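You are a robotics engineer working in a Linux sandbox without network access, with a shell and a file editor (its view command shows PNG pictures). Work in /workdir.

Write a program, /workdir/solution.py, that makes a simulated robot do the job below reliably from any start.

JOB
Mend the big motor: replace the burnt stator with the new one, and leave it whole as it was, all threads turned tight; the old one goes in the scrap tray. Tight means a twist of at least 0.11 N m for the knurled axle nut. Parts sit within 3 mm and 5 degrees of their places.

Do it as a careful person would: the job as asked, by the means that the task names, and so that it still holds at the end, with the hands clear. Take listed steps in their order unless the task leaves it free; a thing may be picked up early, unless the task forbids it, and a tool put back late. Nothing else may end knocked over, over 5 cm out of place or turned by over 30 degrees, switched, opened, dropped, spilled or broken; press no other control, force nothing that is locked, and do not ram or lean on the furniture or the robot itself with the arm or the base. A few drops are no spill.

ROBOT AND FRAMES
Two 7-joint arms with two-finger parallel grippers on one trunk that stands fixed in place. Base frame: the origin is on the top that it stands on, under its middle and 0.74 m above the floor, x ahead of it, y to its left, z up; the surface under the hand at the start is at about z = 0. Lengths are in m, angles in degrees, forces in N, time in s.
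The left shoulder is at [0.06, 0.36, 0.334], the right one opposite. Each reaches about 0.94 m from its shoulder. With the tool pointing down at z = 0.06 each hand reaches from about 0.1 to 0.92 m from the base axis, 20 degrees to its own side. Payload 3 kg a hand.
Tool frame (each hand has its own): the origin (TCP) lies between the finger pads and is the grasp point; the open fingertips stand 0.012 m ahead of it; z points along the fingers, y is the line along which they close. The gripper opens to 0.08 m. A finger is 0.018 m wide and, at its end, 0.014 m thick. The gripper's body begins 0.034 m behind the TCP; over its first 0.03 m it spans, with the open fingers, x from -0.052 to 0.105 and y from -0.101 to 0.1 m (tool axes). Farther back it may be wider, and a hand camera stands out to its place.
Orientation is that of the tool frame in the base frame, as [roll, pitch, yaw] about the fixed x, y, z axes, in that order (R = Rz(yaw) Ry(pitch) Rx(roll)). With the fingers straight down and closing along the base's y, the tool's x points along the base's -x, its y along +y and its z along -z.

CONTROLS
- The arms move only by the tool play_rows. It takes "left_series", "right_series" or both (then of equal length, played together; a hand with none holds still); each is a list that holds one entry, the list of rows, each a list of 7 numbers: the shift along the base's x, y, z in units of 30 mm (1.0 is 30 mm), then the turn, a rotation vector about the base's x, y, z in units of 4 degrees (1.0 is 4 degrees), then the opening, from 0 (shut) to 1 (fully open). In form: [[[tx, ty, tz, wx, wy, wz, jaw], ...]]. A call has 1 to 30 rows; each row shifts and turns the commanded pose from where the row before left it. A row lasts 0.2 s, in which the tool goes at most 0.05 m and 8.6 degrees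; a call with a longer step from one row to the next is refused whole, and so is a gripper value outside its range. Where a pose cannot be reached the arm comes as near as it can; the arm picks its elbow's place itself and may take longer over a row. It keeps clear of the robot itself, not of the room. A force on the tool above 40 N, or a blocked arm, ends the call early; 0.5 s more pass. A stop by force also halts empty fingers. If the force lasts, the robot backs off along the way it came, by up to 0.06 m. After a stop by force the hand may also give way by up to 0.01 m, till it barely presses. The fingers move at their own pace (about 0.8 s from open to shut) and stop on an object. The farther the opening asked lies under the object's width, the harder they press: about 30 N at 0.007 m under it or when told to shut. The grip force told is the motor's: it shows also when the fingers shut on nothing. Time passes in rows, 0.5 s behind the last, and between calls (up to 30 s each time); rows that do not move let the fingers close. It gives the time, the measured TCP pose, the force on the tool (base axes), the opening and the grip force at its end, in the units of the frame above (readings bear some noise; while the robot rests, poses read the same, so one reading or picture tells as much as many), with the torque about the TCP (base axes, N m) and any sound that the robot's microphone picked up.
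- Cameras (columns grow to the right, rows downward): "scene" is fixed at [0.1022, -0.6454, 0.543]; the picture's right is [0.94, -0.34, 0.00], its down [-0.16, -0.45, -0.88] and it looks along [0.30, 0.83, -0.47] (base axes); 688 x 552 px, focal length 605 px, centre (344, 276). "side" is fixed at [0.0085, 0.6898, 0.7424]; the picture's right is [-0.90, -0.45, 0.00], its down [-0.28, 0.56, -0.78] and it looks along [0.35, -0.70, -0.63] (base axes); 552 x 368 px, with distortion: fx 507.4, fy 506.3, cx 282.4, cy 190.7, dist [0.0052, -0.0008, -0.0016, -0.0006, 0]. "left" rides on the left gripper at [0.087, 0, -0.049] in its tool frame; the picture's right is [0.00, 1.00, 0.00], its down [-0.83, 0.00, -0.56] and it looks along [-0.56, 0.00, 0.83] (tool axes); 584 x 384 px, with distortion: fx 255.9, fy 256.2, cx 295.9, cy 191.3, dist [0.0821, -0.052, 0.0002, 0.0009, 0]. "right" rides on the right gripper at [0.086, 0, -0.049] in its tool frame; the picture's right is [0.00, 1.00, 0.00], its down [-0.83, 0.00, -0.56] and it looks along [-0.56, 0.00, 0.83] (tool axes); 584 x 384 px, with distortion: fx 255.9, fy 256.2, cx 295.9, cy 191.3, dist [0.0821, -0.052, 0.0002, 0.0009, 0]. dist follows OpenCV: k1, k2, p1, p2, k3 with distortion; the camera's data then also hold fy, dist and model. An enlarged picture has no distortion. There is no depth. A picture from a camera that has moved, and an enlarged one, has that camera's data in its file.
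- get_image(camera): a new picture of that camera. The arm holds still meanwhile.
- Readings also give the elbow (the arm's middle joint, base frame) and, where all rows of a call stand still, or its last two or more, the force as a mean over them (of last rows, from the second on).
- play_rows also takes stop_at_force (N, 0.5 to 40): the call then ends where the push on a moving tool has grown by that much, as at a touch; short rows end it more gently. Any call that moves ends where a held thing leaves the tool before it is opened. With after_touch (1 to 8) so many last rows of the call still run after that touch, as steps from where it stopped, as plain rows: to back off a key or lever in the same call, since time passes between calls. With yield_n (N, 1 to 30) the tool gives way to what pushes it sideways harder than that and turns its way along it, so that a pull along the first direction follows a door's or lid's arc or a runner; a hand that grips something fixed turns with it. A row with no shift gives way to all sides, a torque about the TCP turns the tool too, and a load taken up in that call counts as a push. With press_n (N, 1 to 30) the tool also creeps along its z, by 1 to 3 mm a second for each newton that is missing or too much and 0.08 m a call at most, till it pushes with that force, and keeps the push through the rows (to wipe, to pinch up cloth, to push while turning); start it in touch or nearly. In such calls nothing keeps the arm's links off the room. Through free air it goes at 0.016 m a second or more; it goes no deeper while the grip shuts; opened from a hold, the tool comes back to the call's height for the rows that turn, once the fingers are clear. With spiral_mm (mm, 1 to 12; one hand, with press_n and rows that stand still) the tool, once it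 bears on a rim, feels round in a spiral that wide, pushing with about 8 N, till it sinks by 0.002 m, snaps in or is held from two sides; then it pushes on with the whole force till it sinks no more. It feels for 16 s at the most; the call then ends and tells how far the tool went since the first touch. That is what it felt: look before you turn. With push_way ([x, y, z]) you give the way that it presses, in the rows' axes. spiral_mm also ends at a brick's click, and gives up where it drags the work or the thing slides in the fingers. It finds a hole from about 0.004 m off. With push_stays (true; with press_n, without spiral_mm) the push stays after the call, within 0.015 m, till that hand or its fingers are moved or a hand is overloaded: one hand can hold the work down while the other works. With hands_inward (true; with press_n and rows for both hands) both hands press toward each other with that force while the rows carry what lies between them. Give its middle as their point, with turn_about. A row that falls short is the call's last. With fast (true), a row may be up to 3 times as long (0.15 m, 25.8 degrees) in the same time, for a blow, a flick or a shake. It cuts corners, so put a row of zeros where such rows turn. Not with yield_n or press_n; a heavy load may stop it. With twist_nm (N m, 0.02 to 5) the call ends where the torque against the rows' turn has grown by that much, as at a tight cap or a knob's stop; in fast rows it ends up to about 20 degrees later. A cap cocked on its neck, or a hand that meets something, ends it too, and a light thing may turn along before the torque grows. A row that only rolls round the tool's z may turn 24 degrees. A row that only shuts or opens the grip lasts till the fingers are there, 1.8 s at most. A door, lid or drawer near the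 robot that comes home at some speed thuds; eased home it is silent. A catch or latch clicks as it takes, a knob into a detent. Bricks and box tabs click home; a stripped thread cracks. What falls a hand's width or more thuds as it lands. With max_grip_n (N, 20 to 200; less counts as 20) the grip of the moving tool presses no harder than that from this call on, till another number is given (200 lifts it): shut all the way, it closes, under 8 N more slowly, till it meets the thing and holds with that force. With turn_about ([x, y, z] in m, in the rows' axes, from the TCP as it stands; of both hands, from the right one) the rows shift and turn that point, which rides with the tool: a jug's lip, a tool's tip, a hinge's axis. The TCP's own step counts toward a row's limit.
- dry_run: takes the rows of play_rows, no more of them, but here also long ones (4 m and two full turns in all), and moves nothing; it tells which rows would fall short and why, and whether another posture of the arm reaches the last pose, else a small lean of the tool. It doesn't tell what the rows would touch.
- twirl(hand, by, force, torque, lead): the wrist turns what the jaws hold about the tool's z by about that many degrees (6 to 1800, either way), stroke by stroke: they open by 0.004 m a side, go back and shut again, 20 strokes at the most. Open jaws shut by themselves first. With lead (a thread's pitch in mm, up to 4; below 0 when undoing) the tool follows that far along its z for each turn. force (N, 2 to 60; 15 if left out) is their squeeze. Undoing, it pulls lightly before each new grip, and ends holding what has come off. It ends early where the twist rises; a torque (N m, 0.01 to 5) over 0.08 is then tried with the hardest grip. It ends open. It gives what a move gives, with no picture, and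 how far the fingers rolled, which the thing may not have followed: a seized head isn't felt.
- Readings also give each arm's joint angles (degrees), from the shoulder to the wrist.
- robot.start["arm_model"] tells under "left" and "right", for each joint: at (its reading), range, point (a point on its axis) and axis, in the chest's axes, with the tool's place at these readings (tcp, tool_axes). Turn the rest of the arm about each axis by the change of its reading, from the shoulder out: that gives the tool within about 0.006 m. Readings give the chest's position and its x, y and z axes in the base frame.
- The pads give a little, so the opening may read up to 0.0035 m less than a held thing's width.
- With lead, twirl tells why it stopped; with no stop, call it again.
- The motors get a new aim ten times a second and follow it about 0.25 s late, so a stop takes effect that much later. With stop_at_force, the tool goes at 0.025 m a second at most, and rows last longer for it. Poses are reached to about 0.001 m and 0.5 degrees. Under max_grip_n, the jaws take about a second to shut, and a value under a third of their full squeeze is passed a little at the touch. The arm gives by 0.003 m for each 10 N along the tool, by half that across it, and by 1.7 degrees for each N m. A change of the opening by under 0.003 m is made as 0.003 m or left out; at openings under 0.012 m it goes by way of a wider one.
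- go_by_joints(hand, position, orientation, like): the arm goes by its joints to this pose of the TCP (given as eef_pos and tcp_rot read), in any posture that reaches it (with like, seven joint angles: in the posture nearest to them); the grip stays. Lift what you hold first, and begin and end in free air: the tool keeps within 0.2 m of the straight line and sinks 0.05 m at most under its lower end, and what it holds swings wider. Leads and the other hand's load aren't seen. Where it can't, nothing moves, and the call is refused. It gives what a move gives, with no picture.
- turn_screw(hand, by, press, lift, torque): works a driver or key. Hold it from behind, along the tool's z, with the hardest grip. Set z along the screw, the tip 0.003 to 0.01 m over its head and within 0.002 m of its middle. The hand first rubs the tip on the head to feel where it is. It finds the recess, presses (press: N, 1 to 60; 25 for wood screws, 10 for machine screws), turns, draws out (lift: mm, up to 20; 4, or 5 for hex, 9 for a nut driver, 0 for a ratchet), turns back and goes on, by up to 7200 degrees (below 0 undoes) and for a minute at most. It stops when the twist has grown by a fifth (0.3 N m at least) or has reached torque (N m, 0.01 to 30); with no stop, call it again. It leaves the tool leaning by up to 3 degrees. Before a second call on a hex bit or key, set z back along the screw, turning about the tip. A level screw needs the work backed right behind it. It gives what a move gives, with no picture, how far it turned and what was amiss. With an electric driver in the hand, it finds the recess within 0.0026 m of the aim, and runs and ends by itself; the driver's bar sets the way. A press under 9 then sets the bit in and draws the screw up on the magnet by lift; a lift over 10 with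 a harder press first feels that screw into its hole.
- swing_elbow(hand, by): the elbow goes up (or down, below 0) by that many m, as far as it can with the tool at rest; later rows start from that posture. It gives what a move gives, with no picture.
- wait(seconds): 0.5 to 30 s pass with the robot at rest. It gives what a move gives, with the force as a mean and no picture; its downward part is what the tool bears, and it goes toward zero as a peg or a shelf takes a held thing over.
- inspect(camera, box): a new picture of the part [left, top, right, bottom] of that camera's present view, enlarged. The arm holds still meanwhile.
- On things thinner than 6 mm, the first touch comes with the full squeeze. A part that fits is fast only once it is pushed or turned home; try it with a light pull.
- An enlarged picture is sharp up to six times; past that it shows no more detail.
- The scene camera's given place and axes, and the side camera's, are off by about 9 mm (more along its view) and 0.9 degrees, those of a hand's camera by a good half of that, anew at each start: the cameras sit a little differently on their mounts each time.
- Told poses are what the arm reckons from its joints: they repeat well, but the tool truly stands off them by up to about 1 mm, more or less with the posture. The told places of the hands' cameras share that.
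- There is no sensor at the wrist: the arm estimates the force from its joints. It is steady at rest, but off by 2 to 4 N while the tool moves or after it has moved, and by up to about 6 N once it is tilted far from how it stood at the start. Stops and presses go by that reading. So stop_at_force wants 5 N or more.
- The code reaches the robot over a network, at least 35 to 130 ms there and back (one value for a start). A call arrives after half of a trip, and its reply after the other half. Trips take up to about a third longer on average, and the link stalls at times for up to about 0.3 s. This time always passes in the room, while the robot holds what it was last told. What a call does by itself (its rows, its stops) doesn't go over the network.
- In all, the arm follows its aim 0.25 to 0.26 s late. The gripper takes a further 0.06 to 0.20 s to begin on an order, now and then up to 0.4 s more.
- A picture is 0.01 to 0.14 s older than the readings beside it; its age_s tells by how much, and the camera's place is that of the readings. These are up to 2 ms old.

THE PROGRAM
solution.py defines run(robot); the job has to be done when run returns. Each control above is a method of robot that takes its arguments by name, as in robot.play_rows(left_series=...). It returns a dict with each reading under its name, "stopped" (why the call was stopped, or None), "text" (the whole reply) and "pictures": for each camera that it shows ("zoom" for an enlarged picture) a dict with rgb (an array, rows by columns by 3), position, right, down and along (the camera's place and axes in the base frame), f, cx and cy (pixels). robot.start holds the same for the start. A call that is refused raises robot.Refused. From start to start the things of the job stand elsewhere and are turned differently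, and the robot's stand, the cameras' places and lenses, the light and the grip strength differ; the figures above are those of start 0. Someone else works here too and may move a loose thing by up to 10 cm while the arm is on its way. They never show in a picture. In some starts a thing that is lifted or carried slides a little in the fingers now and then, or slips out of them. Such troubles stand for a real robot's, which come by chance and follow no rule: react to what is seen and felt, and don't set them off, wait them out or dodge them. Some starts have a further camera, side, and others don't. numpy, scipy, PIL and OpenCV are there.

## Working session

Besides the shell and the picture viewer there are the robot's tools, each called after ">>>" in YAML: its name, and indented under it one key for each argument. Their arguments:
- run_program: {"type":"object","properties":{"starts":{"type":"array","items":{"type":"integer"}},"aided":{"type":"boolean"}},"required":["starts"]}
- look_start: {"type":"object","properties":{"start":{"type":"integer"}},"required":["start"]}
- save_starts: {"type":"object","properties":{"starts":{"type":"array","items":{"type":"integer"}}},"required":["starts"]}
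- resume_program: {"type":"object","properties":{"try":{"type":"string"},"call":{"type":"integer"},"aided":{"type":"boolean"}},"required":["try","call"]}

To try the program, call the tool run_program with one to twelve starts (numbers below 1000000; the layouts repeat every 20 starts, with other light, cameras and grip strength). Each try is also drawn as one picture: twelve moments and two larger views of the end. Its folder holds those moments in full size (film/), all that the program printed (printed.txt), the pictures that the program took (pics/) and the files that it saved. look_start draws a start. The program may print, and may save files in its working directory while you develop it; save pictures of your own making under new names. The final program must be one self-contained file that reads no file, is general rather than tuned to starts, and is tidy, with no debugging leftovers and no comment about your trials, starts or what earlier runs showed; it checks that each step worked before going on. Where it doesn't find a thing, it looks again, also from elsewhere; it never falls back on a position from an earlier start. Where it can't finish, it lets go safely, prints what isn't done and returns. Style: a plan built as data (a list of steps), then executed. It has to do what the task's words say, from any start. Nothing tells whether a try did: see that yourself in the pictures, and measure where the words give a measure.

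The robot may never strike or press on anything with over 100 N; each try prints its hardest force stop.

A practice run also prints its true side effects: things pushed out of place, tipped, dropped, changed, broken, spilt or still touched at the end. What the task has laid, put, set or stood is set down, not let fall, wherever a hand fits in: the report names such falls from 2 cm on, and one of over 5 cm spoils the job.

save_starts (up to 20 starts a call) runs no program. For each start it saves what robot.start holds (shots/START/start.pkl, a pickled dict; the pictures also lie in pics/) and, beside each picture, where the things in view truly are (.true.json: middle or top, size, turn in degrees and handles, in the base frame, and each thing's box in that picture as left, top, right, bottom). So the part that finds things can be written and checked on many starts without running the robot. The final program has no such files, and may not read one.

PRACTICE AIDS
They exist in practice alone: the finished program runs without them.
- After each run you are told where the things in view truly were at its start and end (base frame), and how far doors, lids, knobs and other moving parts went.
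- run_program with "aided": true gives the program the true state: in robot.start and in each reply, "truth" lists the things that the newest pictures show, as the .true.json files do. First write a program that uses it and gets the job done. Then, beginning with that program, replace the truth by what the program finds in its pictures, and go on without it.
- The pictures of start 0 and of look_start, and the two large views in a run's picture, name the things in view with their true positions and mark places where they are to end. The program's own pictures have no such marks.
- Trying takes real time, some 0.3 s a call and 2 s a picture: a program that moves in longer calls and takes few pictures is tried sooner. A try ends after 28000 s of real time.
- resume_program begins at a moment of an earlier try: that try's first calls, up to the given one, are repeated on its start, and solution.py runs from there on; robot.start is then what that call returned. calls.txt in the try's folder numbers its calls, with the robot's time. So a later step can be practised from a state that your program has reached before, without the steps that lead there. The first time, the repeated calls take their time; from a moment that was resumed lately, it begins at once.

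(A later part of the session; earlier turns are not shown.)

>>> run_program:
  starts: [0,1,2,3,4,5,6,8,9,14,17,11]
  aided: true

```text
start 0: the program ran to its end; ended at 689 s after 474 calls; force stops 0; side effects: none; picture: runs/024_start0/film.png
truly, at the start (base frame, m): new stator middle [0.271, 0.042, 0.007], turned 165.0 degrees; motor bell middle [0.291, 0.178, 0.07], turned -90.0 degrees; large black propeller middle [0.291, 0.178, 0.108], turned -90.0 degrees; lift scrap top [0.259, -0.157, 0.004], turned -65.0 degrees; motor leaflet middle [0.582, 0.191, 0.133], turned -82.0 degrees
truly, at the end (base frame, m): new stator middle [0.271, 0.042, 0.007], turned 165.0 degrees; brass collar middle [0.291, -0.043, 0.004], turned -80.0 degrees; motor bell middle [0.149, 0.075, 0.02], turned -100.0 degrees; knurled axle nut middle [0.186, 0.133, 0.006], turned -120.0 degrees; large black propeller middle [0.407, 0.089, 0.024], turned -80.0 degrees; burnt stator middle [0.175, 0.266, 0.007], turned -172.0 degrees; lift scrap top [0.259, -0.157, 0.004], turned -65.0 degrees; motor leaflet middle [0.582, 0.191, 0.133], turned -82.0 degrees; scrap tray middle [0.259, -0.157, 0.014], turned -65.0 degrees
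10   SLID [-0.0014 -0.0002  0.0023] 2
10 stopped: the burnt stator could not be brought to its place
10 not done: put the burnt stator in the scrap tray; fit the new stator; fit the brass collar; fit the bearing; fit the bell; fit the red spacer; screw on the knurled nut and turn it tight; push on the p
calls 474, pictures 74, real 312 s, cpu 24 s

start 1: the program ran to its end; ended at 641 s after 462 calls; force stops 0; side effects: none; picture: runs/024_start1/film.png
truly, at the start (base frame, m): new stator middle [0.31, -0.095, 0.007], turned 17.0 degrees; motor bell middle [0.291, 0.078, 0.07], turned -90.0 degrees; large black propeller middle [0.291, 0.077, 0.108], turned -90.0 degrees; lift scrap top [0.173, -0.12, 0.004], turned -106.0 degrees; motor leaflet middle [0.59, -0.021, 0.133], turned -95.0 degrees
truly, at the end (base frame, m): new stator middle [0.31, -0.095, 0.007], turned 17.0 degrees; brass collar middle [0.205, -0.02, 0.004], turned -100.0 degrees; ball bearing middle [0.377, -0.02, 0.004], turned -100.0 degrees; motor bell middle [0.26, 0.203, 0.02], turned -100.0 degrees; red spacer middle [0.276, -0.022, 0.007], turned -80.0 degrees; knurled axle nut middle [0.191, 0.077, 0.006], turned -154.0 degrees; large black propeller middle [0.377, 0.174, 0.024], turned -80.0 degrees; burnt stator middle [0.131, 0.078, 0.007], turned -140.0 degrees; lift scrap top [0.173, -0.12, 0.004], turned -106.0 degrees; scrap tray middle [0.173, -0.12, 0.014], turned -106.0 degrees
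10 stopped: the burnt stator could not be brought to its place
10 not done: put the burnt stator in the scrap tray; fit the new stator; fit the brass collar; fit the bearing; fit the bell; fit the red spacer; screw on the knurled nut and turn it tight; push on the p
calls 462, pictures 74, real 303 s, cpu 24 s

start 2: the program ran to its end; ended at 672 s after 465 calls; force stops 0; side effects: none; picture: runs/024_start2/film.png
truly, at the start (base frame, m): new stator middle [0.273, 0.089, 0.007], turned -86.0 degrees; motor bell middle [0.291, 0.228, 0.07], turned -90.0 degrees; large black propeller middle [0.291, 0.228, 0.108], turned -90.0 degrees; lift scrap top [0.368, 0.02, 0.004], turned -90.0 degrees; motor leaflet middle [0.491, 0.321, 0.133], turned -99.0 degrees; scrap tray middle [0.368, 0.02, 0.014], turned -90.0 degrees
truly, at the end (base frame, m): new stator middle [0.273, 0.089, 0.007], turned -86.0 degrees; ball bearing middle [0.276, 0.008, 0.004], turned 0.0 degrees; motor bell middle [0.198, -0.037, 0.02], turned -80.0 degrees; red spacer middle [0.228, 0.017, 0.007], turned -80.0 degrees; knurled axle nut middle [0.291, 0.328, 0.006], turned -134.0 degrees; large black propeller middle [0.149, 0.125, 0.024], turned -100.0 degrees; burnt stator middle [0.338, 0.382, 0.007], turned -89.0 degrees; lift scrap top [0.368, 0.02, 0.004], turned -90.0 degrees; motor leaflet middle [0.491, 0.321, 0.133], turned -99.0 degrees; scrap tray middle [0.368, 0.02, 0.014], turned -90.0 degrees
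10 stopped: the burnt stator could not be brought to its place
10 not done: put the burnt stator in the scrap tray; fit the new stator; fit the brass collar; fit the bearing; fit the bell; fit the red spacer; screw on the knurled nut and turn it tight; push on the p
calls 465, pictures 73, real 305 s, cpu 19 s

start 3: the program ran to its end; ended at 699 s after 473 calls; force stops 1, the hardest at 40 N; side effects: none; picture: runs/024_start3/film.png
truly, at the start (base frame, m): new stator middle [0.183, -0.047, 0.007], turned -156.0 degrees; motor bell middle [0.241, 0.128, 0.07], turned -90.0 degrees; large black propeller middle [0.241, 0.127, 0.108], turned -90.0 degrees; lift scrap top [0.17, -0.157, 0.004], turned -78.0 degrees; motor leaflet middle [0.539, 0.212, 0.133], turned -96.0 degrees
truly, at the end (base frame, m): new stator middle [0.183, -0.047, 0.007], turned -156.0 degrees; brass collar middle [0.273, -0.03, 0.004], turned -120.0 degrees; ball bearing middle [0.156, 0.03, 0.004], turned -120.0 degrees; motor bell middle [0.334, 0.017, 0.02], turned -95.0 degrees; red spacer middle [0.258, 0.029, 0.007], turned -79.0 degrees; knurled axle nut middle [0.142, 0.127, 0.006], turned -155.0 degrees; large black propeller middle [0.327, 0.224, 0.024], turned -80.0 degrees; burnt stator middle [0.195, 0.279, 0.007], turned -157.0 degrees; lift scrap top [0.17, -0.157, 0.004], turned -78.0 degrees; motor leaflet middle [0.539, 0.212, 0.133], turned -96.0 degrees
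4   propeller: it slipped out of the fingers
4   looking for the propeller
7   SLID [ 0.0002 -0.0011  0.0018] 0
9   SLID [-0.0012 -0.0008 -0.001 ] 0
10   SLID [-0.0022 -0.0009  0.002 ] 1
10   burnt stator: it slipped out of the fingers
10   looking for the burnt stator
10   burnt stator: it slipped out of the fingers
10 stopped: the burnt stator could not be brought to its place
10 not done: put the burnt stator in the scrap tray; fit the new stator; fit the brass collar; fit the bearing; fit the bell; fit the red spacer; screw on the knurled nut and turn it tight; push on the p
calls 473, pictures 72, real 314 s, cpu 22 s

start 4: the program ran to its end; ended at 691 s after 474 calls; force stops 1, the hardest at 40 N; side effects: none; picture: runs/024_start4/film.png
truly, at the start (base frame, m): new stator middle [0.374, 0.044, 0.007], turned 27.0 degrees; motor bell middle [0.291, 0.178, 0.07], turned -90.0 degrees; large black propeller middle [0.291, 0.178, 0.108], turned -90.0 degrees; lift scrap top [0.19, 0.036, 0.004], turned 67.0 degrees; motor leaflet middle [0.574, 0.272, 0.133], turned -97.0 degrees
truly, at the end (base frame, m): new stator middle [0.374, 0.044, 0.007], turned 27.0 degrees; brass collar middle [0.338, -0.037, 0.004], turned -100.0 degrees; ball bearing middle [0.299, 0.003, 0.004], turned -80.0 degrees; motor bell middle [0.299, 0.292, 0.02], turned -148.0 degrees; red spacer middle [0.306, 0.079, 0.007], turned -118.0 degrees; knurled axle nut middle [0.18, 0.147, 0.006], turned -134.0 degrees; large black propeller middle [0.377, 0.275, 0.024], turned -80.0 degrees; burnt stator middle [0.176, 0.266, 0.007], turned -161.0 degrees; lift scrap top [0.19, 0.036, 0.004], turned 67.0 degrees; scrap tray middle [0.19, 0.036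, 0.014], turned 67.0 degrees; motor leaflet middle [0.574, 0.272, 0.133], turned -97.0 degrees
7   SLID [0.0004 0.0007 0.0023] 0
10   SLID [-0.0003  0.0003  0.    ] 2
10 stopped: the burnt stator could not be brought to its place
10 not done: put the burnt stator in the scrap tray; fit the new stator; fit the brass collar; fit the bearing; fit the bell; fit the red spacer; screw on the knurled nut and turn it tight; push on the p
calls 474, pictures 74, real 315 s, cpu 24 s

start 5: the program ran to its end; ended at 434 s after 239 calls; force stops 15, the hardest at 60 N; side effects: none; picture: runs/024_start5/film.png
truly, at the start (base frame, m): new stator middle [0.27, 0.046, 0.007], turned -171.0 degrees; motor bell middle [0.291, 0.178, 0.07], turned -90.0 degrees; large black propeller middle [0.291, 0.177, 0.108], turned -90.0 degrees; lift scrap top [0.254, -0.089, 0.004], turned -124.0 degrees; motor leaflet middle [0.494, 0.169, 0.133], turned -95.0 degrees
truly, at the end (base frame, m): new stator middle [0.27, 0.046, 0.007], turned -171.0 degrees; brass collar middle [0.345, 0.043, 0.004], turned 180.0 degrees; ball bearing middle [0.33, -0.024, 0.004], turned -140.0 degrees; motor bell middle [0.322, 0.334, 0.02], turned -80.0 degrees; red spacer middle [0.202, 0.044, 0.007], turned -40.0 degrees; knurled axle nut middle [0.291, 0.277, 0.006], turned -123.0 degrees; large black propeller middle [0.154, 0.131, 0.024], turned -100.0 degrees; burnt stator middle [0.291, 0.177, 0.056], turned -74.0 degrees; lift scrap top [0.254, -0.089, 0.004], turned -124.0 degrees; motor leaflet middle [0.494, 0.169, 0.133], turned -95.0 degrees; scrap tray middle [0.254, -0.089, 0.014], turned -124.0 degrees
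 row 3 (right hand): the force on the tool passed its limit at 45 N (the readings are from after the stop); the commanded pose is now the measured 
10   burnt stator: the arm did not get there (stopped in row 3 (right hand): the force on the tool passed its limit at 59 N (the readings are from after the stop); the commanded pose is now the measured 
10   burnt stator: the arm did not get there (stopped in row 3 (right hand): the force on the tool passed its limit at 54 N (the readings are from after the stop); the commanded pose is now the measured 
10   burnt stator: the arm did not get there (stopped in row 3 (right hand): the force on the tool passed its limit at 52 N (the readings are from after the stop); the commanded pose is now the measured 
10   burnt stator: the arm did not get there (stopped in row 3 (right hand): the force on the tool passed its limit at 49 N (the readings are from after the stop); the commanded pose is now the measured 
10   burnt stator: the arm did not get there (stopped in row 3 (right hand): the force on the tool passed its limit at 44 N (the readings are from after the stop); the commanded pose is now the measured 
10   burnt stator: the arm did not get there (stopped in row 3 (right hand): the force on the tool passed its limit at 52 N (the readings are from after the stop); the commanded pose is now the measured 
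10   burnt stator: the arm did not get there (stopped in row 3 (right hand): the force on the tool passed its limit at 49 N (the readings are from after the stop); the commanded pose is now the measured 
10   burnt stator: the arm did not get there (stopped in row 3 (right hand): the force on the tool passed its limit at 44 N (the readings are from after the stop); the commanded pose is now the measured 
10   burnt stator: the arm did not get there (stopped in row 3 (right hand): the force on the tool passed its limit at 42 N (the readings are from after the stop); the commanded pose is now the measured 
10   burnt stator: the arm did not get there (stopped in row 3 (right hand): the force on the tool passed its limit at 59 N (the readings are from after the stop); the commanded pose is now the measured 
10 stopped: the burnt stator could not be brought to its place
10 not done: put the burnt stator in the scrap tray; fit the new stator; fit the brass collar; fit the bearing; fit the bell; fit the red spacer; screw on the knurled nut and turn it tight; push on the p
calls 239, pictures 27, real 184 s, cpu 16 s

start 6: the program ran to its end; ended at 650 s after 457 calls; force stops 1, the hardest at 40 N; side effects: none; picture: runs/024_start6/film.png
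truly, at the start (base frame, m): new stator middle [0.098, -0.04, 0.007], turned -47.0 degrees; motor bell middle [0.191, 0.178, 0.07], turned -90.0 degrees; large black propeller middle [0.191, 0.178, 0.108], turned -90.0 degrees; lift scrap top [0.225, -0.014, 0.004], turned -84.0 degrees; motor leaflet middle [0.432, 0.133, 0.133], turned -81.0 degrees
truly, at the end (base frame, m): new stator middle [0.098, -0.04, 0.007], turned -47.0 degrees; brass collar middle [0.296, 0.077, 0.004], turned -160.0 degrees; ball bearing middle [0.286, 0.147, 0.004], turned -160.0 degrees; motor bell middle [0.25, 0.293, 0.02], turned -161.0 degrees; red spacer middle [0.19, 0.078, 0.007], turned -80.0 degrees; knurled axle nut middle [0.13, 0.063, 0.006], turned -174.0 degrees; large black propeller middle [0.358, -0.152, 0.024], turned -160.0 degrees; burnt stator middle [0.034, 0.146, 0.007], turned -126.0 degrees; lift scrap top [0.225, -0.014, 0.004], turned -84.0 degrees; scrap tray middle [0.225, -0.014, 0.014], turned -84.0 degrees; motor leaflet middle [0.432, 0.133, 0.133], turned -81.0 degrees
8   SLID [0.0011 0.0002 0.0014] 0
9   SLID [0.0014 0.0012 0.0004] 0
10 stopped: the burnt stator could not be brought to its place
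10 not done: put the burnt stator in the scrap tray; fit the new stator; fit the brass collar; fit the bearing; fit the bell; fit the red spacer; screw on the knurled nut and turn it tight; push on the p
calls 457, pictures 73, real 295 s, cpu 19 s

start 8: the program ran to its end; ended at 643 s after 462 calls; force stops 0; side effects: none; picture: runs/024_start8/film.png
truly, at the start (base frame, m): new stator middle [0.214, 0.053, 0.007], turned 58.0 degrees; motor bell middle [0.241, 0.228, 0.07], turned -90.0 degrees; large black propeller middle [0.241, 0.227, 0.108], turned -90.0 degrees; lift scrap top [0.188, -0.075, 0.004], turned -75.0 degrees; motor leaflet middle [0.506, 0.09, 0.133], turned -107.0 degrees
truly, at the end (base frame, m): new stator middle [0.214, 0.053, 0.007], turned 58.0 degrees; brass collar middle [0.28, 0.026, 0.004], turned -161.0 degrees; ball bearing middle [0.124, 0.078, 0.004], turned -100.0 degrees; motor bell middle [0.331, 0.095, 0.02], turned -60.0 degrees; knurled axle nut middle [0.155, 0.13, 0.006], turned -174.0 degrees; large black propeller middle [0.362, 0.274, 0.024], turned -100.0 degrees; burnt stator middle [0.064, 0.095, 0.007], turned -81.0 degrees; lift scrap top [0.188, -0.075, 0.004], turned -75.0 degrees; scrap tray middle [0.188, -0.075, 0.014], turned -75.0 degrees; motor leaflet middle [0.506, 0.09, 0.133], turned -107.0 degrees
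8   SLID [ 0.0008 -0.0009  0.0014] 1
10 stopped: the burnt stator could not be brought to its place
10 not done: put the burnt stator in the scrap tray; fit the new stator; fit the brass collar; fit the bearing; fit the bell; fit the red spacer; screw on the knurled nut and turn it tight; push on the p
calls 462, pictures 73, real 297 s, cpu 21 s

start 9: the program ran to its end; ended at 699 s after 501 calls; force stops 5, the hardest at 60 N; side effects: none; picture: runs/024_start9/film.png
truly, at the start (base frame, m): new stator middle [0.133, 0.058, 0.007], turned 41.0 degrees; motor bell middle [0.241, 0.128, 0.07], turned -90.0 degrees; large black propeller middle [0.241, 0.127, 0.108], turned -90.0 degrees; lift scrap top [0.294, -0.111, 0.004], turned 75.0 degrees; motor leaflet middle [0.543, 0.171, 0.133], turned -85.0 degrees
truly, at the end (base frame, m): new stator middle [0.133, 0.058, 0.007], turned 41.0 degrees; brass collar middle [0.179, -0.021, 0.004], turned -140.0 degrees; ball bearing middle [0.142, 0.128, 0.004], turned -139.0 degrees; motor bell middle [0.356, 0.04, 0.02], turned -72.0 degrees; red spacer middle [0.279, 0.019, 0.007], turned -80.0 degrees; knurled axle nut middle [0.217, 0.015, 0.006], turned -154.0 degrees; large black propeller middle [0.327, 0.225, 0.024], turned -80.0 degrees; burnt stator middle [0.195, 0.276, 0.007], turned -156.0 degrees; lift scrap top [0.294, -0.111, 0.004], turned 75.0 degrees; motor leaflet middle [0.543, 0.171, 0.133], turned -85.0 degrees; scrap tray middle [0.294, -0.111, 0.014], turned 75.0 degrees
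7   bell: it slipped out of the fingers
7   bell: the arm did not get there (stopped in row 3 (right hand): the force on the tool passed its limit at 46 N (the readings are from after the stop); the commanded pose is now the measured one)
7   bell: the arm did not get there (stopped in row 3 (right hand): the force on the tool passed its limit at 46 N (the readings are from after the stop); the commanded pose is now the measured one)
7   bell: the arm did not get there (stopped in row 3 (right hand): the force on the tool passed its limit at 47 N (the readings are from after the stop); the commanded pose is now the measured one)
7   bell: the arm did not get there (stopped in row 3 (right hand): the force on the tool passed its limit at 60 N (the readings are from after the stop); the commanded pose is now the measured one)
7   bell: the arm did not get there (stopped in row 3 (right hand): the force on the tool passed its limit at 57 N (the readings are from after the stop); the commanded pose is now the measured one)
7   looking for the bell
8   SLID [0.0005 0.     0.0026] 0
10   burnt stator: it slipped out of the fingers
10 stopped: the burnt stator could not be brought to its place
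10 not done: put the burnt stator in the scrap tray; fit the new stator; fit the brass collar; fit the bearing; fit the bell; fit the red spacer; screw on the knurled nut and turn it tight; push on the p
calls 501, pictures 75, real 326 s, cpu 23 s

start 14: the program ran to its end; ended at 889 s after 466 calls; force stops 0; side effects: none; picture: runs/024_start14/film.png
truly, at the start (base frame, m): new stator middle [0.186, 0.064, 0.007], turned -61.0 degrees; motor bell middle [0.191, 0.228, 0.07], turned -90.0 degrees; large black propeller middle [0.191, 0.227, 0.108], turned -90.0 degrees; lift scrap top [0.237, -0.051, 0.004], turned -107.0 degrees; motor leaflet middle [0.412, 0.321, 0.133], turned -76.0 degrees
truly, at the end (base frame, m): new stator middle [0.186, 0.064, 0.007], turned -61.0 degrees; brass collar middle [0.117, 0.12, 0.004], turned -18.0 degrees; motor bell middle [0.298, 0.154, 0.02], turned 180.0 degrees; large black propeller middle [0.383, -0.052, 0.024], turned -80.0 degrees; burnt stator middle [0.063, 0.088, 0.007], turned 137.0 degrees; lift scrap top [0.237, -0.051, 0.004], turned -107.0 degrees; scrap tray middle [0.237, -0.051, 0.014], turned -107.0 degrees; motor leaflet middle [0.412, 0.321, 0.133], turned -76.0 degrees
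10   SLID [-0.0024  0.      0.0039] 1
10   burnt stator: it slipped out of the fingers
10   SLID [-0.0195 -0.0002  0.0297] 0
10   burnt stator: something is in the way under it
10   looking for the burnt stator
10 stopped: the burnt stator could not be brought to its place
10 not done: put the burnt stator in the scrap tray; fit the new stator; fit the brass collar; fit the bearing; fit the bell; fit the red spacer; screw on the knurled nut and turn it tight; push on the p
calls 466, pictures 66, real 355 s, cpu 17 s

start 17: the program ran to its end; ended at 697 s after 475 calls; force stops 0; side effects: none; picture: runs/024_start17/film.png
truly, at the start (base frame, m): new stator middle [0.124, 0.126, 0.007], turned -16.0 degrees; motor bell middle [0.291, 0.278, 0.07], turned -90.0 degrees; large black propeller middle [0.291, 0.278, 0.108], turned -90.0 degrees; lift scrap top [0.234, 0.033, 0.004], turned 158.0 degrees; motor leaflet middle [0.595, 0.194, 0.133], turned -90.0 degrees
truly, at the end (base frame, m): new stator middle [0.124, 0.126, 0.007], turned -16.0 degrees; brass collar middle [0.26, 0.121, 0.004], turned -100.0 degrees; ball bearing middle [0.202, 0.144, 0.004], turned -120.0 degrees; motor bell middle [0.377, -0.006, 0.02], turned -80.0 degrees; red spacer middle [0.299, 0.163, 0.007], turned -38.0 degrees; knurled axle nut middle [0.252, 0.169, 0.006], turned -155.0 degrees; large black propeller middle [0.395, 0.178, 0.024], turned -99.0 degrees; burnt stator middle [0.169, 0.231, 0.007], turned -63.0 degrees; lift scrap top [0.234, 0.033, 0.004], turned 158.0 degrees; scrap tray middle [0.234, 0.033, 0.014], turned 158.0 degrees; motor leaflet middle [0.595, 0.194, 0.133], turned -90.0 degrees
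4   SLID [0.     0.0006 0.0202] 0
4   propeller: the arm did not get there (it fell short)
4   propeller: the arm did not get there (it fell short)
4   SLID [-0.0001  0.0001  0.0194] 1
10 stopped: the burnt stator could not be brought to its place
10 not done: put the burnt stator in the scrap tray; fit the new stator; fit the brass collar; fit the bearing; fit the bell; fit the red spacer; screw on the knurled nut and turn it tight; push on the p
calls 475, pictures 74, real 334 s, cpu 30 s

start 11: the program ran to its end; ended at 706 s after 472 calls; force stops 0; side effects: none; picture: runs/024_start11/film.png
truly, at the start (base frame, m): new stator middle [0.112, -0.069, 0.007], turned 47.0 degrees; motor bell middle [0.241, 0.128, 0.07], turned -90.0 degrees; large black propeller middle [0.241, 0.127, 0.108], turned -90.0 degrees; lift scrap top [0.222, -0.124, 0.004], turned -87.0 degrees; motor leaflet middle [0.493, 0.248, 0.133], turned -104.0 degrees
truly, at the end (base frame, m): new stator middle [0.112, -0.069, 0.007], turned 47.0 degrees; brass collar middle [0.249, -0.018, 0.004], turned -80.0 degrees; ball bearing middle [0.16, 0.007, 0.004], turned -40.0 degrees; motor bell middle [0.131, 0.097, 0.02], turned -160.0 degrees; red spacer middle [0.226, 0.028, 0.007], turned -99.0 degrees; knurled axle nut middle [0.279, 0.235, 0.006], turned -154.0 degrees; large black propeller middle [0.367, -0.07, 0.024], turned -60.0 degrees; burnt stator middle [0.194, 0.281, 0.007], turned -158.0 degrees; lift scrap top [0.222, -0.124, 0.004], turned -87.0 degrees; motor leaflet middle [0.493, 0.248, 0.133], turned -104.0 degrees; scrap tray middle [0.222, -0.124, 0.014], turned -87.0 degrees
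10   SLID [-0.0002 -0.0009 -0.0016] 0
10 stopped: the burnt stator could not be brought to its place
10 not done: put the burnt stator in the scrap tray; fit the new stator; fit the brass collar; fit the bearing; fit the bell; fit the red spacer; screw on the knurled nut and turn it tight; push on the p
calls 472, pictures 74, real 311 s, cpu 21 s
```

```bash
cd /workdir && cat > dev/tr.sh <<'E'
#!/bin/bash
# tr.sh rundir pattern before after [max]
grep -v "dry_run" /workdir/runs/$1/trace.txt | grep -m ${5:-1} -B ${3:-4} -A ${4:-4} -E "$2" | sed 's/play_rows play<//; s/play_rows //; s/(right hand): the force on the tool//; s/the commanded pos.*//; s/ Mz=[^ ]*//; s/, /,/g; s/stopped in //' | tr -s ' ' | cut -c1-215
E
dev/tr.sh 024_start5 "passed its" 7 2; echo; dev/tr.sh 024_start9 "left the tool" 3 8; echo; dev/tr.sh 024_start17 "pop" 1 12; echo;  dev/tr.sh 024_start4 "passed its" 2 2
```

```text
 173 inspect 
 174 t= 379.2 stand<set_gap<lower_round<reach_round p=[0.2907,0.1768,0.1407] r=[-179.9,-35.9,-155.2] F=[-0.6,-0.3,-1.4] gap=0.057 g=0.1 q=[39,40,25,93,5,78,36] 
 175 t= 380.4 move<lower_round<reach_round p=[0.2908,0.1772,0.1331] r=[-179.9,-35.9,-155.2] F=[0.0,0.0,-0.3] gap=0.057 g=0.0 q=[39,40,25,93,5,78,36] 
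 176 t= 384.1 feel<lower_round<reach_round p=[0.2916,0.1776,0.0689] r=[-179.9,-35.9,-155.2] F=[-1.2,-1.3,-0.2] gap=0.057 g=0.1 q=[41,47,23,92,3,72,35] 
 177 t= 385.7 stand<set_gap<shut_on<fetch p=[0.2915,0.1775,0.0687] r=[-179.9,-35.9,-155.2] F=[-1.1,-1.4,0.1] gap=0.0403 g=38.3 q=[41,47,23,92,3,72,35] 
 178 t= 388.7 feel<lift<fetch p=[0.2911,0.1777,0.1178] r=[-179.9,-35.8,-155.2] F=[1.1,-0.5,-1.9] gap=0.0075 g=38.1 q=[40,42,24,92,5,76,35] row 14 (right hand): the held thing left the tool; 
 179 t= 389.8 feel<back_off<bring p=[0.2911,0.1776,0.1178] r=[-179.9,-35.8,-155.2] F=[0.1,-1.2,-1.9] gap=0.0075 g=37.9 q=[40,42,24,92,5,76,35] row 3 changed by as much as was asked; 
 182 t= 391.7 move<travel<stand_at p=[0.2911,0.1776,0.1178] r=[-179.9,-35.8,-155.2] F=[-0.5,-1.4,-1.8] gap=0.0075 g=37.6 q=[40,42,24,92,5,76,35] row 3 passed its limit at 45 N (the readings are from after the 
 183 t= 392.8 feel<back_off<bring p=[0.2911,0.1776,0.1178] r=[-179.9,-35.9,-155.2] F=[-0.3,-0.8,-1.8] gap=0.0075 g=38.1 q=[40,42,24,92,5,76,35] row 3 changed by as much as was asked; 
 186 t= 394.7 move<travel<stand_at p=[0.2911,0.1776,0.1178] r=[-179.9,-35.9,-155.2] F=[-0.2,-0.6,-1.9] gap=0.0075 g=37.7 q=[40,42,24,92,5,76,35] row 3 passed its limit at 45 N (the readings are from after the 

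 114 t= 303.4 move<lower_round<reach_round p=[0.2408,0.127,0.1325] r=[179.9,0.3,-89.9] F=[-0.1,-0.2,-0.5] gap=0.078 g=0.0 q=[25,19,42,133,-23,34,-4] 
 115 t= 306.5 feel<lower_round<reach_round p=[0.241,0.1278,0.0831] r=[179.9,0.3,-89.9] F=[1.2,0.5,0.6] gap=0.078 g=0.1 q=[30,26,35,131,-31,29,1] 
 116 t= 308.1 stand<set_gap<shut_on<fetch p=[0.2414,0.1276,0.0832] r=[179.9,0.3,-89.9] F=[0.9,0.6,0.5] gap=0.0494 g=36.5 q=[30,26,35,131,-31,29,1] 
 117 t= 310.3 feel<lift<fetch p=[0.2409,0.1274,0.1179] r=[-180.0,0.3,-89.9] F=[-0.1,-0.8,-0.4] gap=0.0385 g=0.0 q=[27,21,40,132,-25,32,-2] row 10 (right hand): the held thing left the tool; 
 118 t= 311.1 feel<back_off<bring p=[0.2411,0.1272,0.1178] r=[-180.0,0.3,-89.9] F=[0.1,-0.7,-0.6] gap=0.0074 g=36.9 q=[27,21,40,132,-25,32,-2] row 1 changed by as much as was asked; 
 121 t= 312.8 move<travel<stand_at p=[0.2411,0.1272,0.1178] r=[179.9,0.3,-89.9] F=[0.5,-0.9,-0.2] gap=0.0074 g=36.7 q=[27,21,40,132,-25,32,-2] row 3 passed its limit at 46 N (the readings are from after the 
 122 t= 313.9 feel<back_off<bring p=[0.2411,0.1272,0.1178] r=[-180.0,0.3,-89.9] F=[0.6,0.0,-0.7] gap=0.0074 g=36.8 q=[27,21,40,132,-25,32,-2] row 3 changed by as much as was asked; 
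 125 t= 315.5 move<travel<stand_at p=[0.2411,0.1272,0.1178] r=[179.9,0.3,-89.9] F=[0.4,-0.9,-0.6] gap=0.0074 g=36.7 q=[27,21,40,132,-25,32,-2] row 3 passed its limit at 46 N (the readings are from after the 
 126 t= 316.7 feel<back_off<bring p=[0.2411,0.1272,0.1178] r=[-180.0,0.3,-89.9] F=[0.6,-0.2,-0.7] gap=0.0074 g=36.9 q=[27,21,40,132,-25,32,-2] row 3 changed by as much as was asked; 
 129 t= 318.4 move<travel<stand_at p=[0.2411,0.1272,0.1178] r=[179.9,0.3,-89.9] F=[0.5,-0.4,-0.9] gap=0.0074 g=36.9 q=[27,21,40,132,-25,32,-2] row 3 passed its limit at 47 N (the readings are from after the 
 130 t= 319.5 feel<back_off<bring p=[0.2411,0.1272,0.1178] r=[-180.0,0.3,-89.9] F=[0.6,-1.0,-0.1] gap=0.0074 g=37.2 q=[27,21,40,132,-25,32,-2] row 3 changed by as much as was asked; 
 133 t= 321.2 move<travel<stand_at p=[0.2412,0.1266,0.1186] r=[179.8,0.3,-90.0] F=[0.5,-2.2,1.6] gap=0.0074 g=37.5 q=[27,21,40,132,-25,33,-2] row 3 passed its limit at 60 N (the readings are from after the 

 44 t= 50.9 stand<set_gap<shut_on<fetch p=[0.2913,0.2773,0.106] r=[179.9,0.0,-90.3] F=[1.0,0.1,-1.0] gap=0.0374 g=39.0 q=[48,42,24,96,-22,47,-6] 
 45 t= 53.4 feel<lift<fetch p=[0.291,0.2777,0.1442] r=[179.9,0.0,-90.3] F=[0.5,-0.8,-1.3] gap=0.0367 g=38.9 q=[47,38,26,96,-20,50,-7] ['heard: pop']
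 48 t= 57.3 move<travel<stand_at p=[0.2916,0.2776,0.1539] r=[179.9,0.0,-90.2] F=[0.5,-2.3,-0.6] gap=0.0367 g=38.5 q=[47,37,26,96,-20,51,-7] 
 49 t= 59.2 move<travel<stand_at p=[0.3966,0.1777,0.1541] r=[-180.0,0.1,-99.8] F=[-0.3,-0.7,-0.9] gap=0.0367 g=38.9 q=[35,29,24,107,-16,45,-11] 
 50 t= 60.8 move<travel<stand_at p=[0.3966,0.1779,0.0562] r=[-180.0,0.1,-99.8] F=[-0.2,-0.1,-0.7] gap=0.0367 g=38.9 q=[38,40,19,106,-21,36,-8] 
 51 inspect 
 52 t= 62.5 move<set_down<stand_at p=[0.3965,0.1779,0.0411] r=[179.9,0.2,-100.0] F=[-3.3,-9.0,16.2] gap=0.0367 g=39.1 q=[39,42,19,105,-22,35,-8] 
 53 t= 68.7 feel<back_off<bring p=[0.3965,0.177,0.1453] r=[180.0,0.1,-100.3] F=[-0.3,0.2,-1.4] gap=0.0367 g=39.5 q=[35,30,23,108,-16,44,-11] 
 56 t= 73.1 move<travel<stand_at p=[0.396,0.1775,0.0492] r=[180.0,0.2,-100.2] F=[-0.2,-0.8,-1.7] gap=0.0367 g=39.7 q=[38,41,19,106,-21,36,-7] 
 57 t= 78.8 feel<back_off<bring p=[0.3961,0.1772,0.1533] r=[-179.8,-0.2,-100.2] F=[0.3,-0.9,0.4] gap=0.0367 g=38.6 q=[35,29,24,107,-16,46,-11] 
 60 t= 83.3 move<travel<stand_at p=[0.3961,0.178,0.0574] r=[-179.9,-0.3,-99.7] F=[0.8,-0.9,0.2] gap=0.0367 g=39.1 q=[38,40,19,106,-21,37,-8] 
 61 inspect 
 62 t= 84.6 move<set_down<stand_at p=[0.3961,0.1784,0.0543] r=[-179.9,-0.4,-99.8] F=[-0.2,-0.4,-0.3] gap=0.0367 g=38.8 q=[38,40,19,106,-21,37,-8] 
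 63 t= 86.2 feel<set_down<stand_at p=[0.3958,0.1779,0.0412] r=[-179.9,-0.4,-99.7] F=[0.7,-1.6,-0.3] gap=0.0367 g=38.8 q=[39,42,19,105,-22,36,-8] row 4 changed by as much as was asked; 

 163 inspect 
 164 t= 374.8 move<set_down<stand_at p=[0.3379,-0.0374,0.0266] r=[-179.9,0.1,-100.2] F=[0.9,1.4,1.7] gap=0.018 g=32.7 q=[26,23,16,147,-31,12,-7] 
 165 t= 376.4 feel<set_down<stand_at p=[0.3381,-0.0373,0.014] r=[-179.9,0.0,-100.2] F=[0.0,3.5,-0.7] gap=0.018 g=32.8 q=[28,25,13,146,-33,10,-5] row 4 passed its limit at 40 N (the readings are from after the 
 166 t= 378.2 stand<set_gap<let_go<set_down p=[0.338,-0.0373,0.0139] r=[-179.9,0.0,-100.2] F=[-0.1,3.1,-0.5] gap=0.036 g=0.1 q=[28,25,13,146,-33,10,-5] 
 167 t= 379.8 move<let_go<set_down p=[0.3379,-0.0376,0.0592] r=[-179.9,0.1,-100.2] F=[0.5,1.1,-0.4] gap=0.036 g=0.2 q=[20,17,23,149,-25,16,-12] 
```

```bash
cd /workdir && for d in runs/02[034]_start*; do grep -H "left the tool" $d/trace.txt | sed 's/play_rows play<//; s/runs.//; s/.trace.txt//; s/(right hand).*//; s/ Mz=[^ ]*//; s/ F=\[[^]]*\]//; s/ q=\[[^]]*\]//; s/, /,/g' | tr -s ' '; done; dev/tr.sh 024_start14 "left the tool" 0 0 0; grep -n "" runs/024_start14/log.txt | grep -A4 -B2 "0.0297"; dev/tr.sh 024_start3 "passed its" 2 2
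```

```text
020_start7: 88 t= 292.6 move<travel<set_down p=[0.2016,0.0776,0.1518] r=[-179.7,0.1,-134.8] gap=0.0 g=27.5 stopped in row 8 
023_start0: 70 t= 266.0 move<travel<set_down p=[0.2082,0.1514,0.1498] r=[179.8,0.2,-120.6] gap=0.0 g=22.8 stopped in row 3 
023_start0: 190 t= 428.0 feel<fetch<bring p=[0.2912,0.1776,0.1178] r=[180.0,-36.1,-160.1] gap=0.0074 g=30.2 stopped in row 13 
023_start3: 70 t= 268.3 move<travel<set_down p=[0.24,0.0659,0.1505] r=[-179.8,0.1,-16.3] gap=0.0 g=29.0 stopped in row 20 
024_start14: 343 t= 756.2 feel<lift<fetch p=[0.0619,0.0866,0.0364] r=[179.8,-35.9,-149.9] gap=0.0202 g=0.1 stopped in row 4 
024_start3: 56 t= 66.2 move<travel<stand_at p=[0.3278,0.2247,0.0625] r=[179.9,-0.1,-80.1] gap=0.0 g=28.4 stopped in row 5 
024_start3: 359 t= 576.8 move<travel<stand_at p=[0.1952,0.281,0.0556] r=[-179.6,-36.0,179.8] gap=0.0 g=26.2 stopped in row 3 
024_start3: 471 t= 690.8 feel<lift<fetch p=[0.1942,0.2801,0.0353] r=[179.8,-36.0,-179.8] gap=0.0 g=0.1 stopped in row 4 
024_start5: 178 t= 388.7 feel<lift<fetch p=[0.2911,0.1777,0.1178] r=[-179.9,-35.8,-155.2] gap=0.0075 g=38.1 stopped in row 14 
024_start9: 117 t= 310.3 feel<lift<fetch p=[0.2409,0.1274,0.1179] r=[-180.0,0.3,-89.9] gap=0.0385 g=0.0 stopped in row 10 
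024_start9: 499 t= 690.8 feel<lift<fetch p=[0.1943,0.2809,0.0352] r=[180.0,-36.0,180.0] gap=0.0 g=18.5 stopped in row 4 
17:  SLID [-0.0024  0.      0.0039] 1
18:  burnt stator: it slipped out of the fingers
19:  SLID [-0.0195 -0.0002  0.0297] 0
20:  burnt stator: something is in the way under it
21:  looking for the burnt stator
22:stopped: the burnt stator could not be brought to its place
23:not done: put the burnt stator in the scrap tray; fit the new stator; fit the brass collar; fit the bearing; fit the bell; fit the red spacer; screw on the knurled nut and turn it tight; push on the propeller; see that the burnt stator still lies in the tray; take the hand clear
 150 inspect 
 151 t= 360.6 move<set_down<stand_at p=[0.1548,0.0299,0.0256] r=[179.9,0.0,-119.8] F=[0.3,-0.2,1.7] gap=0.0222 g=37.8 q=[47,22,19,150,-41,11,46] 
 152 t= 362.1 feel<set_down<stand_at p=[0.1555,0.0301,0.0147] r=[179.9,0.0,-119.8] F=[-0.3,0.9,1.5] gap=0.0222 g=37.8 q=[50,24,17,149,-43,9,48] row 4 passed its limit at 40 N (the readings are from after the 
 153 t= 363.7 stand<set_gap<let_go<set_down p=[0.1555,0.0301,0.0146] r=[179.9,0.0,-119.8] F=[-0.3,0.6,1.5] gap=0.0394 g=0.1 q=[50,24,16,149,-43,9,48] 
 154 t= 365.3 move<let_go<set_down p=[0.1553,0.0299,0.0597] r=[179.9,0.0,-119.8] F=[0.1,-1.2,2.2] gap=0.0394 g=0.1 q=[39,15,30,153,-31,15,38] 
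```

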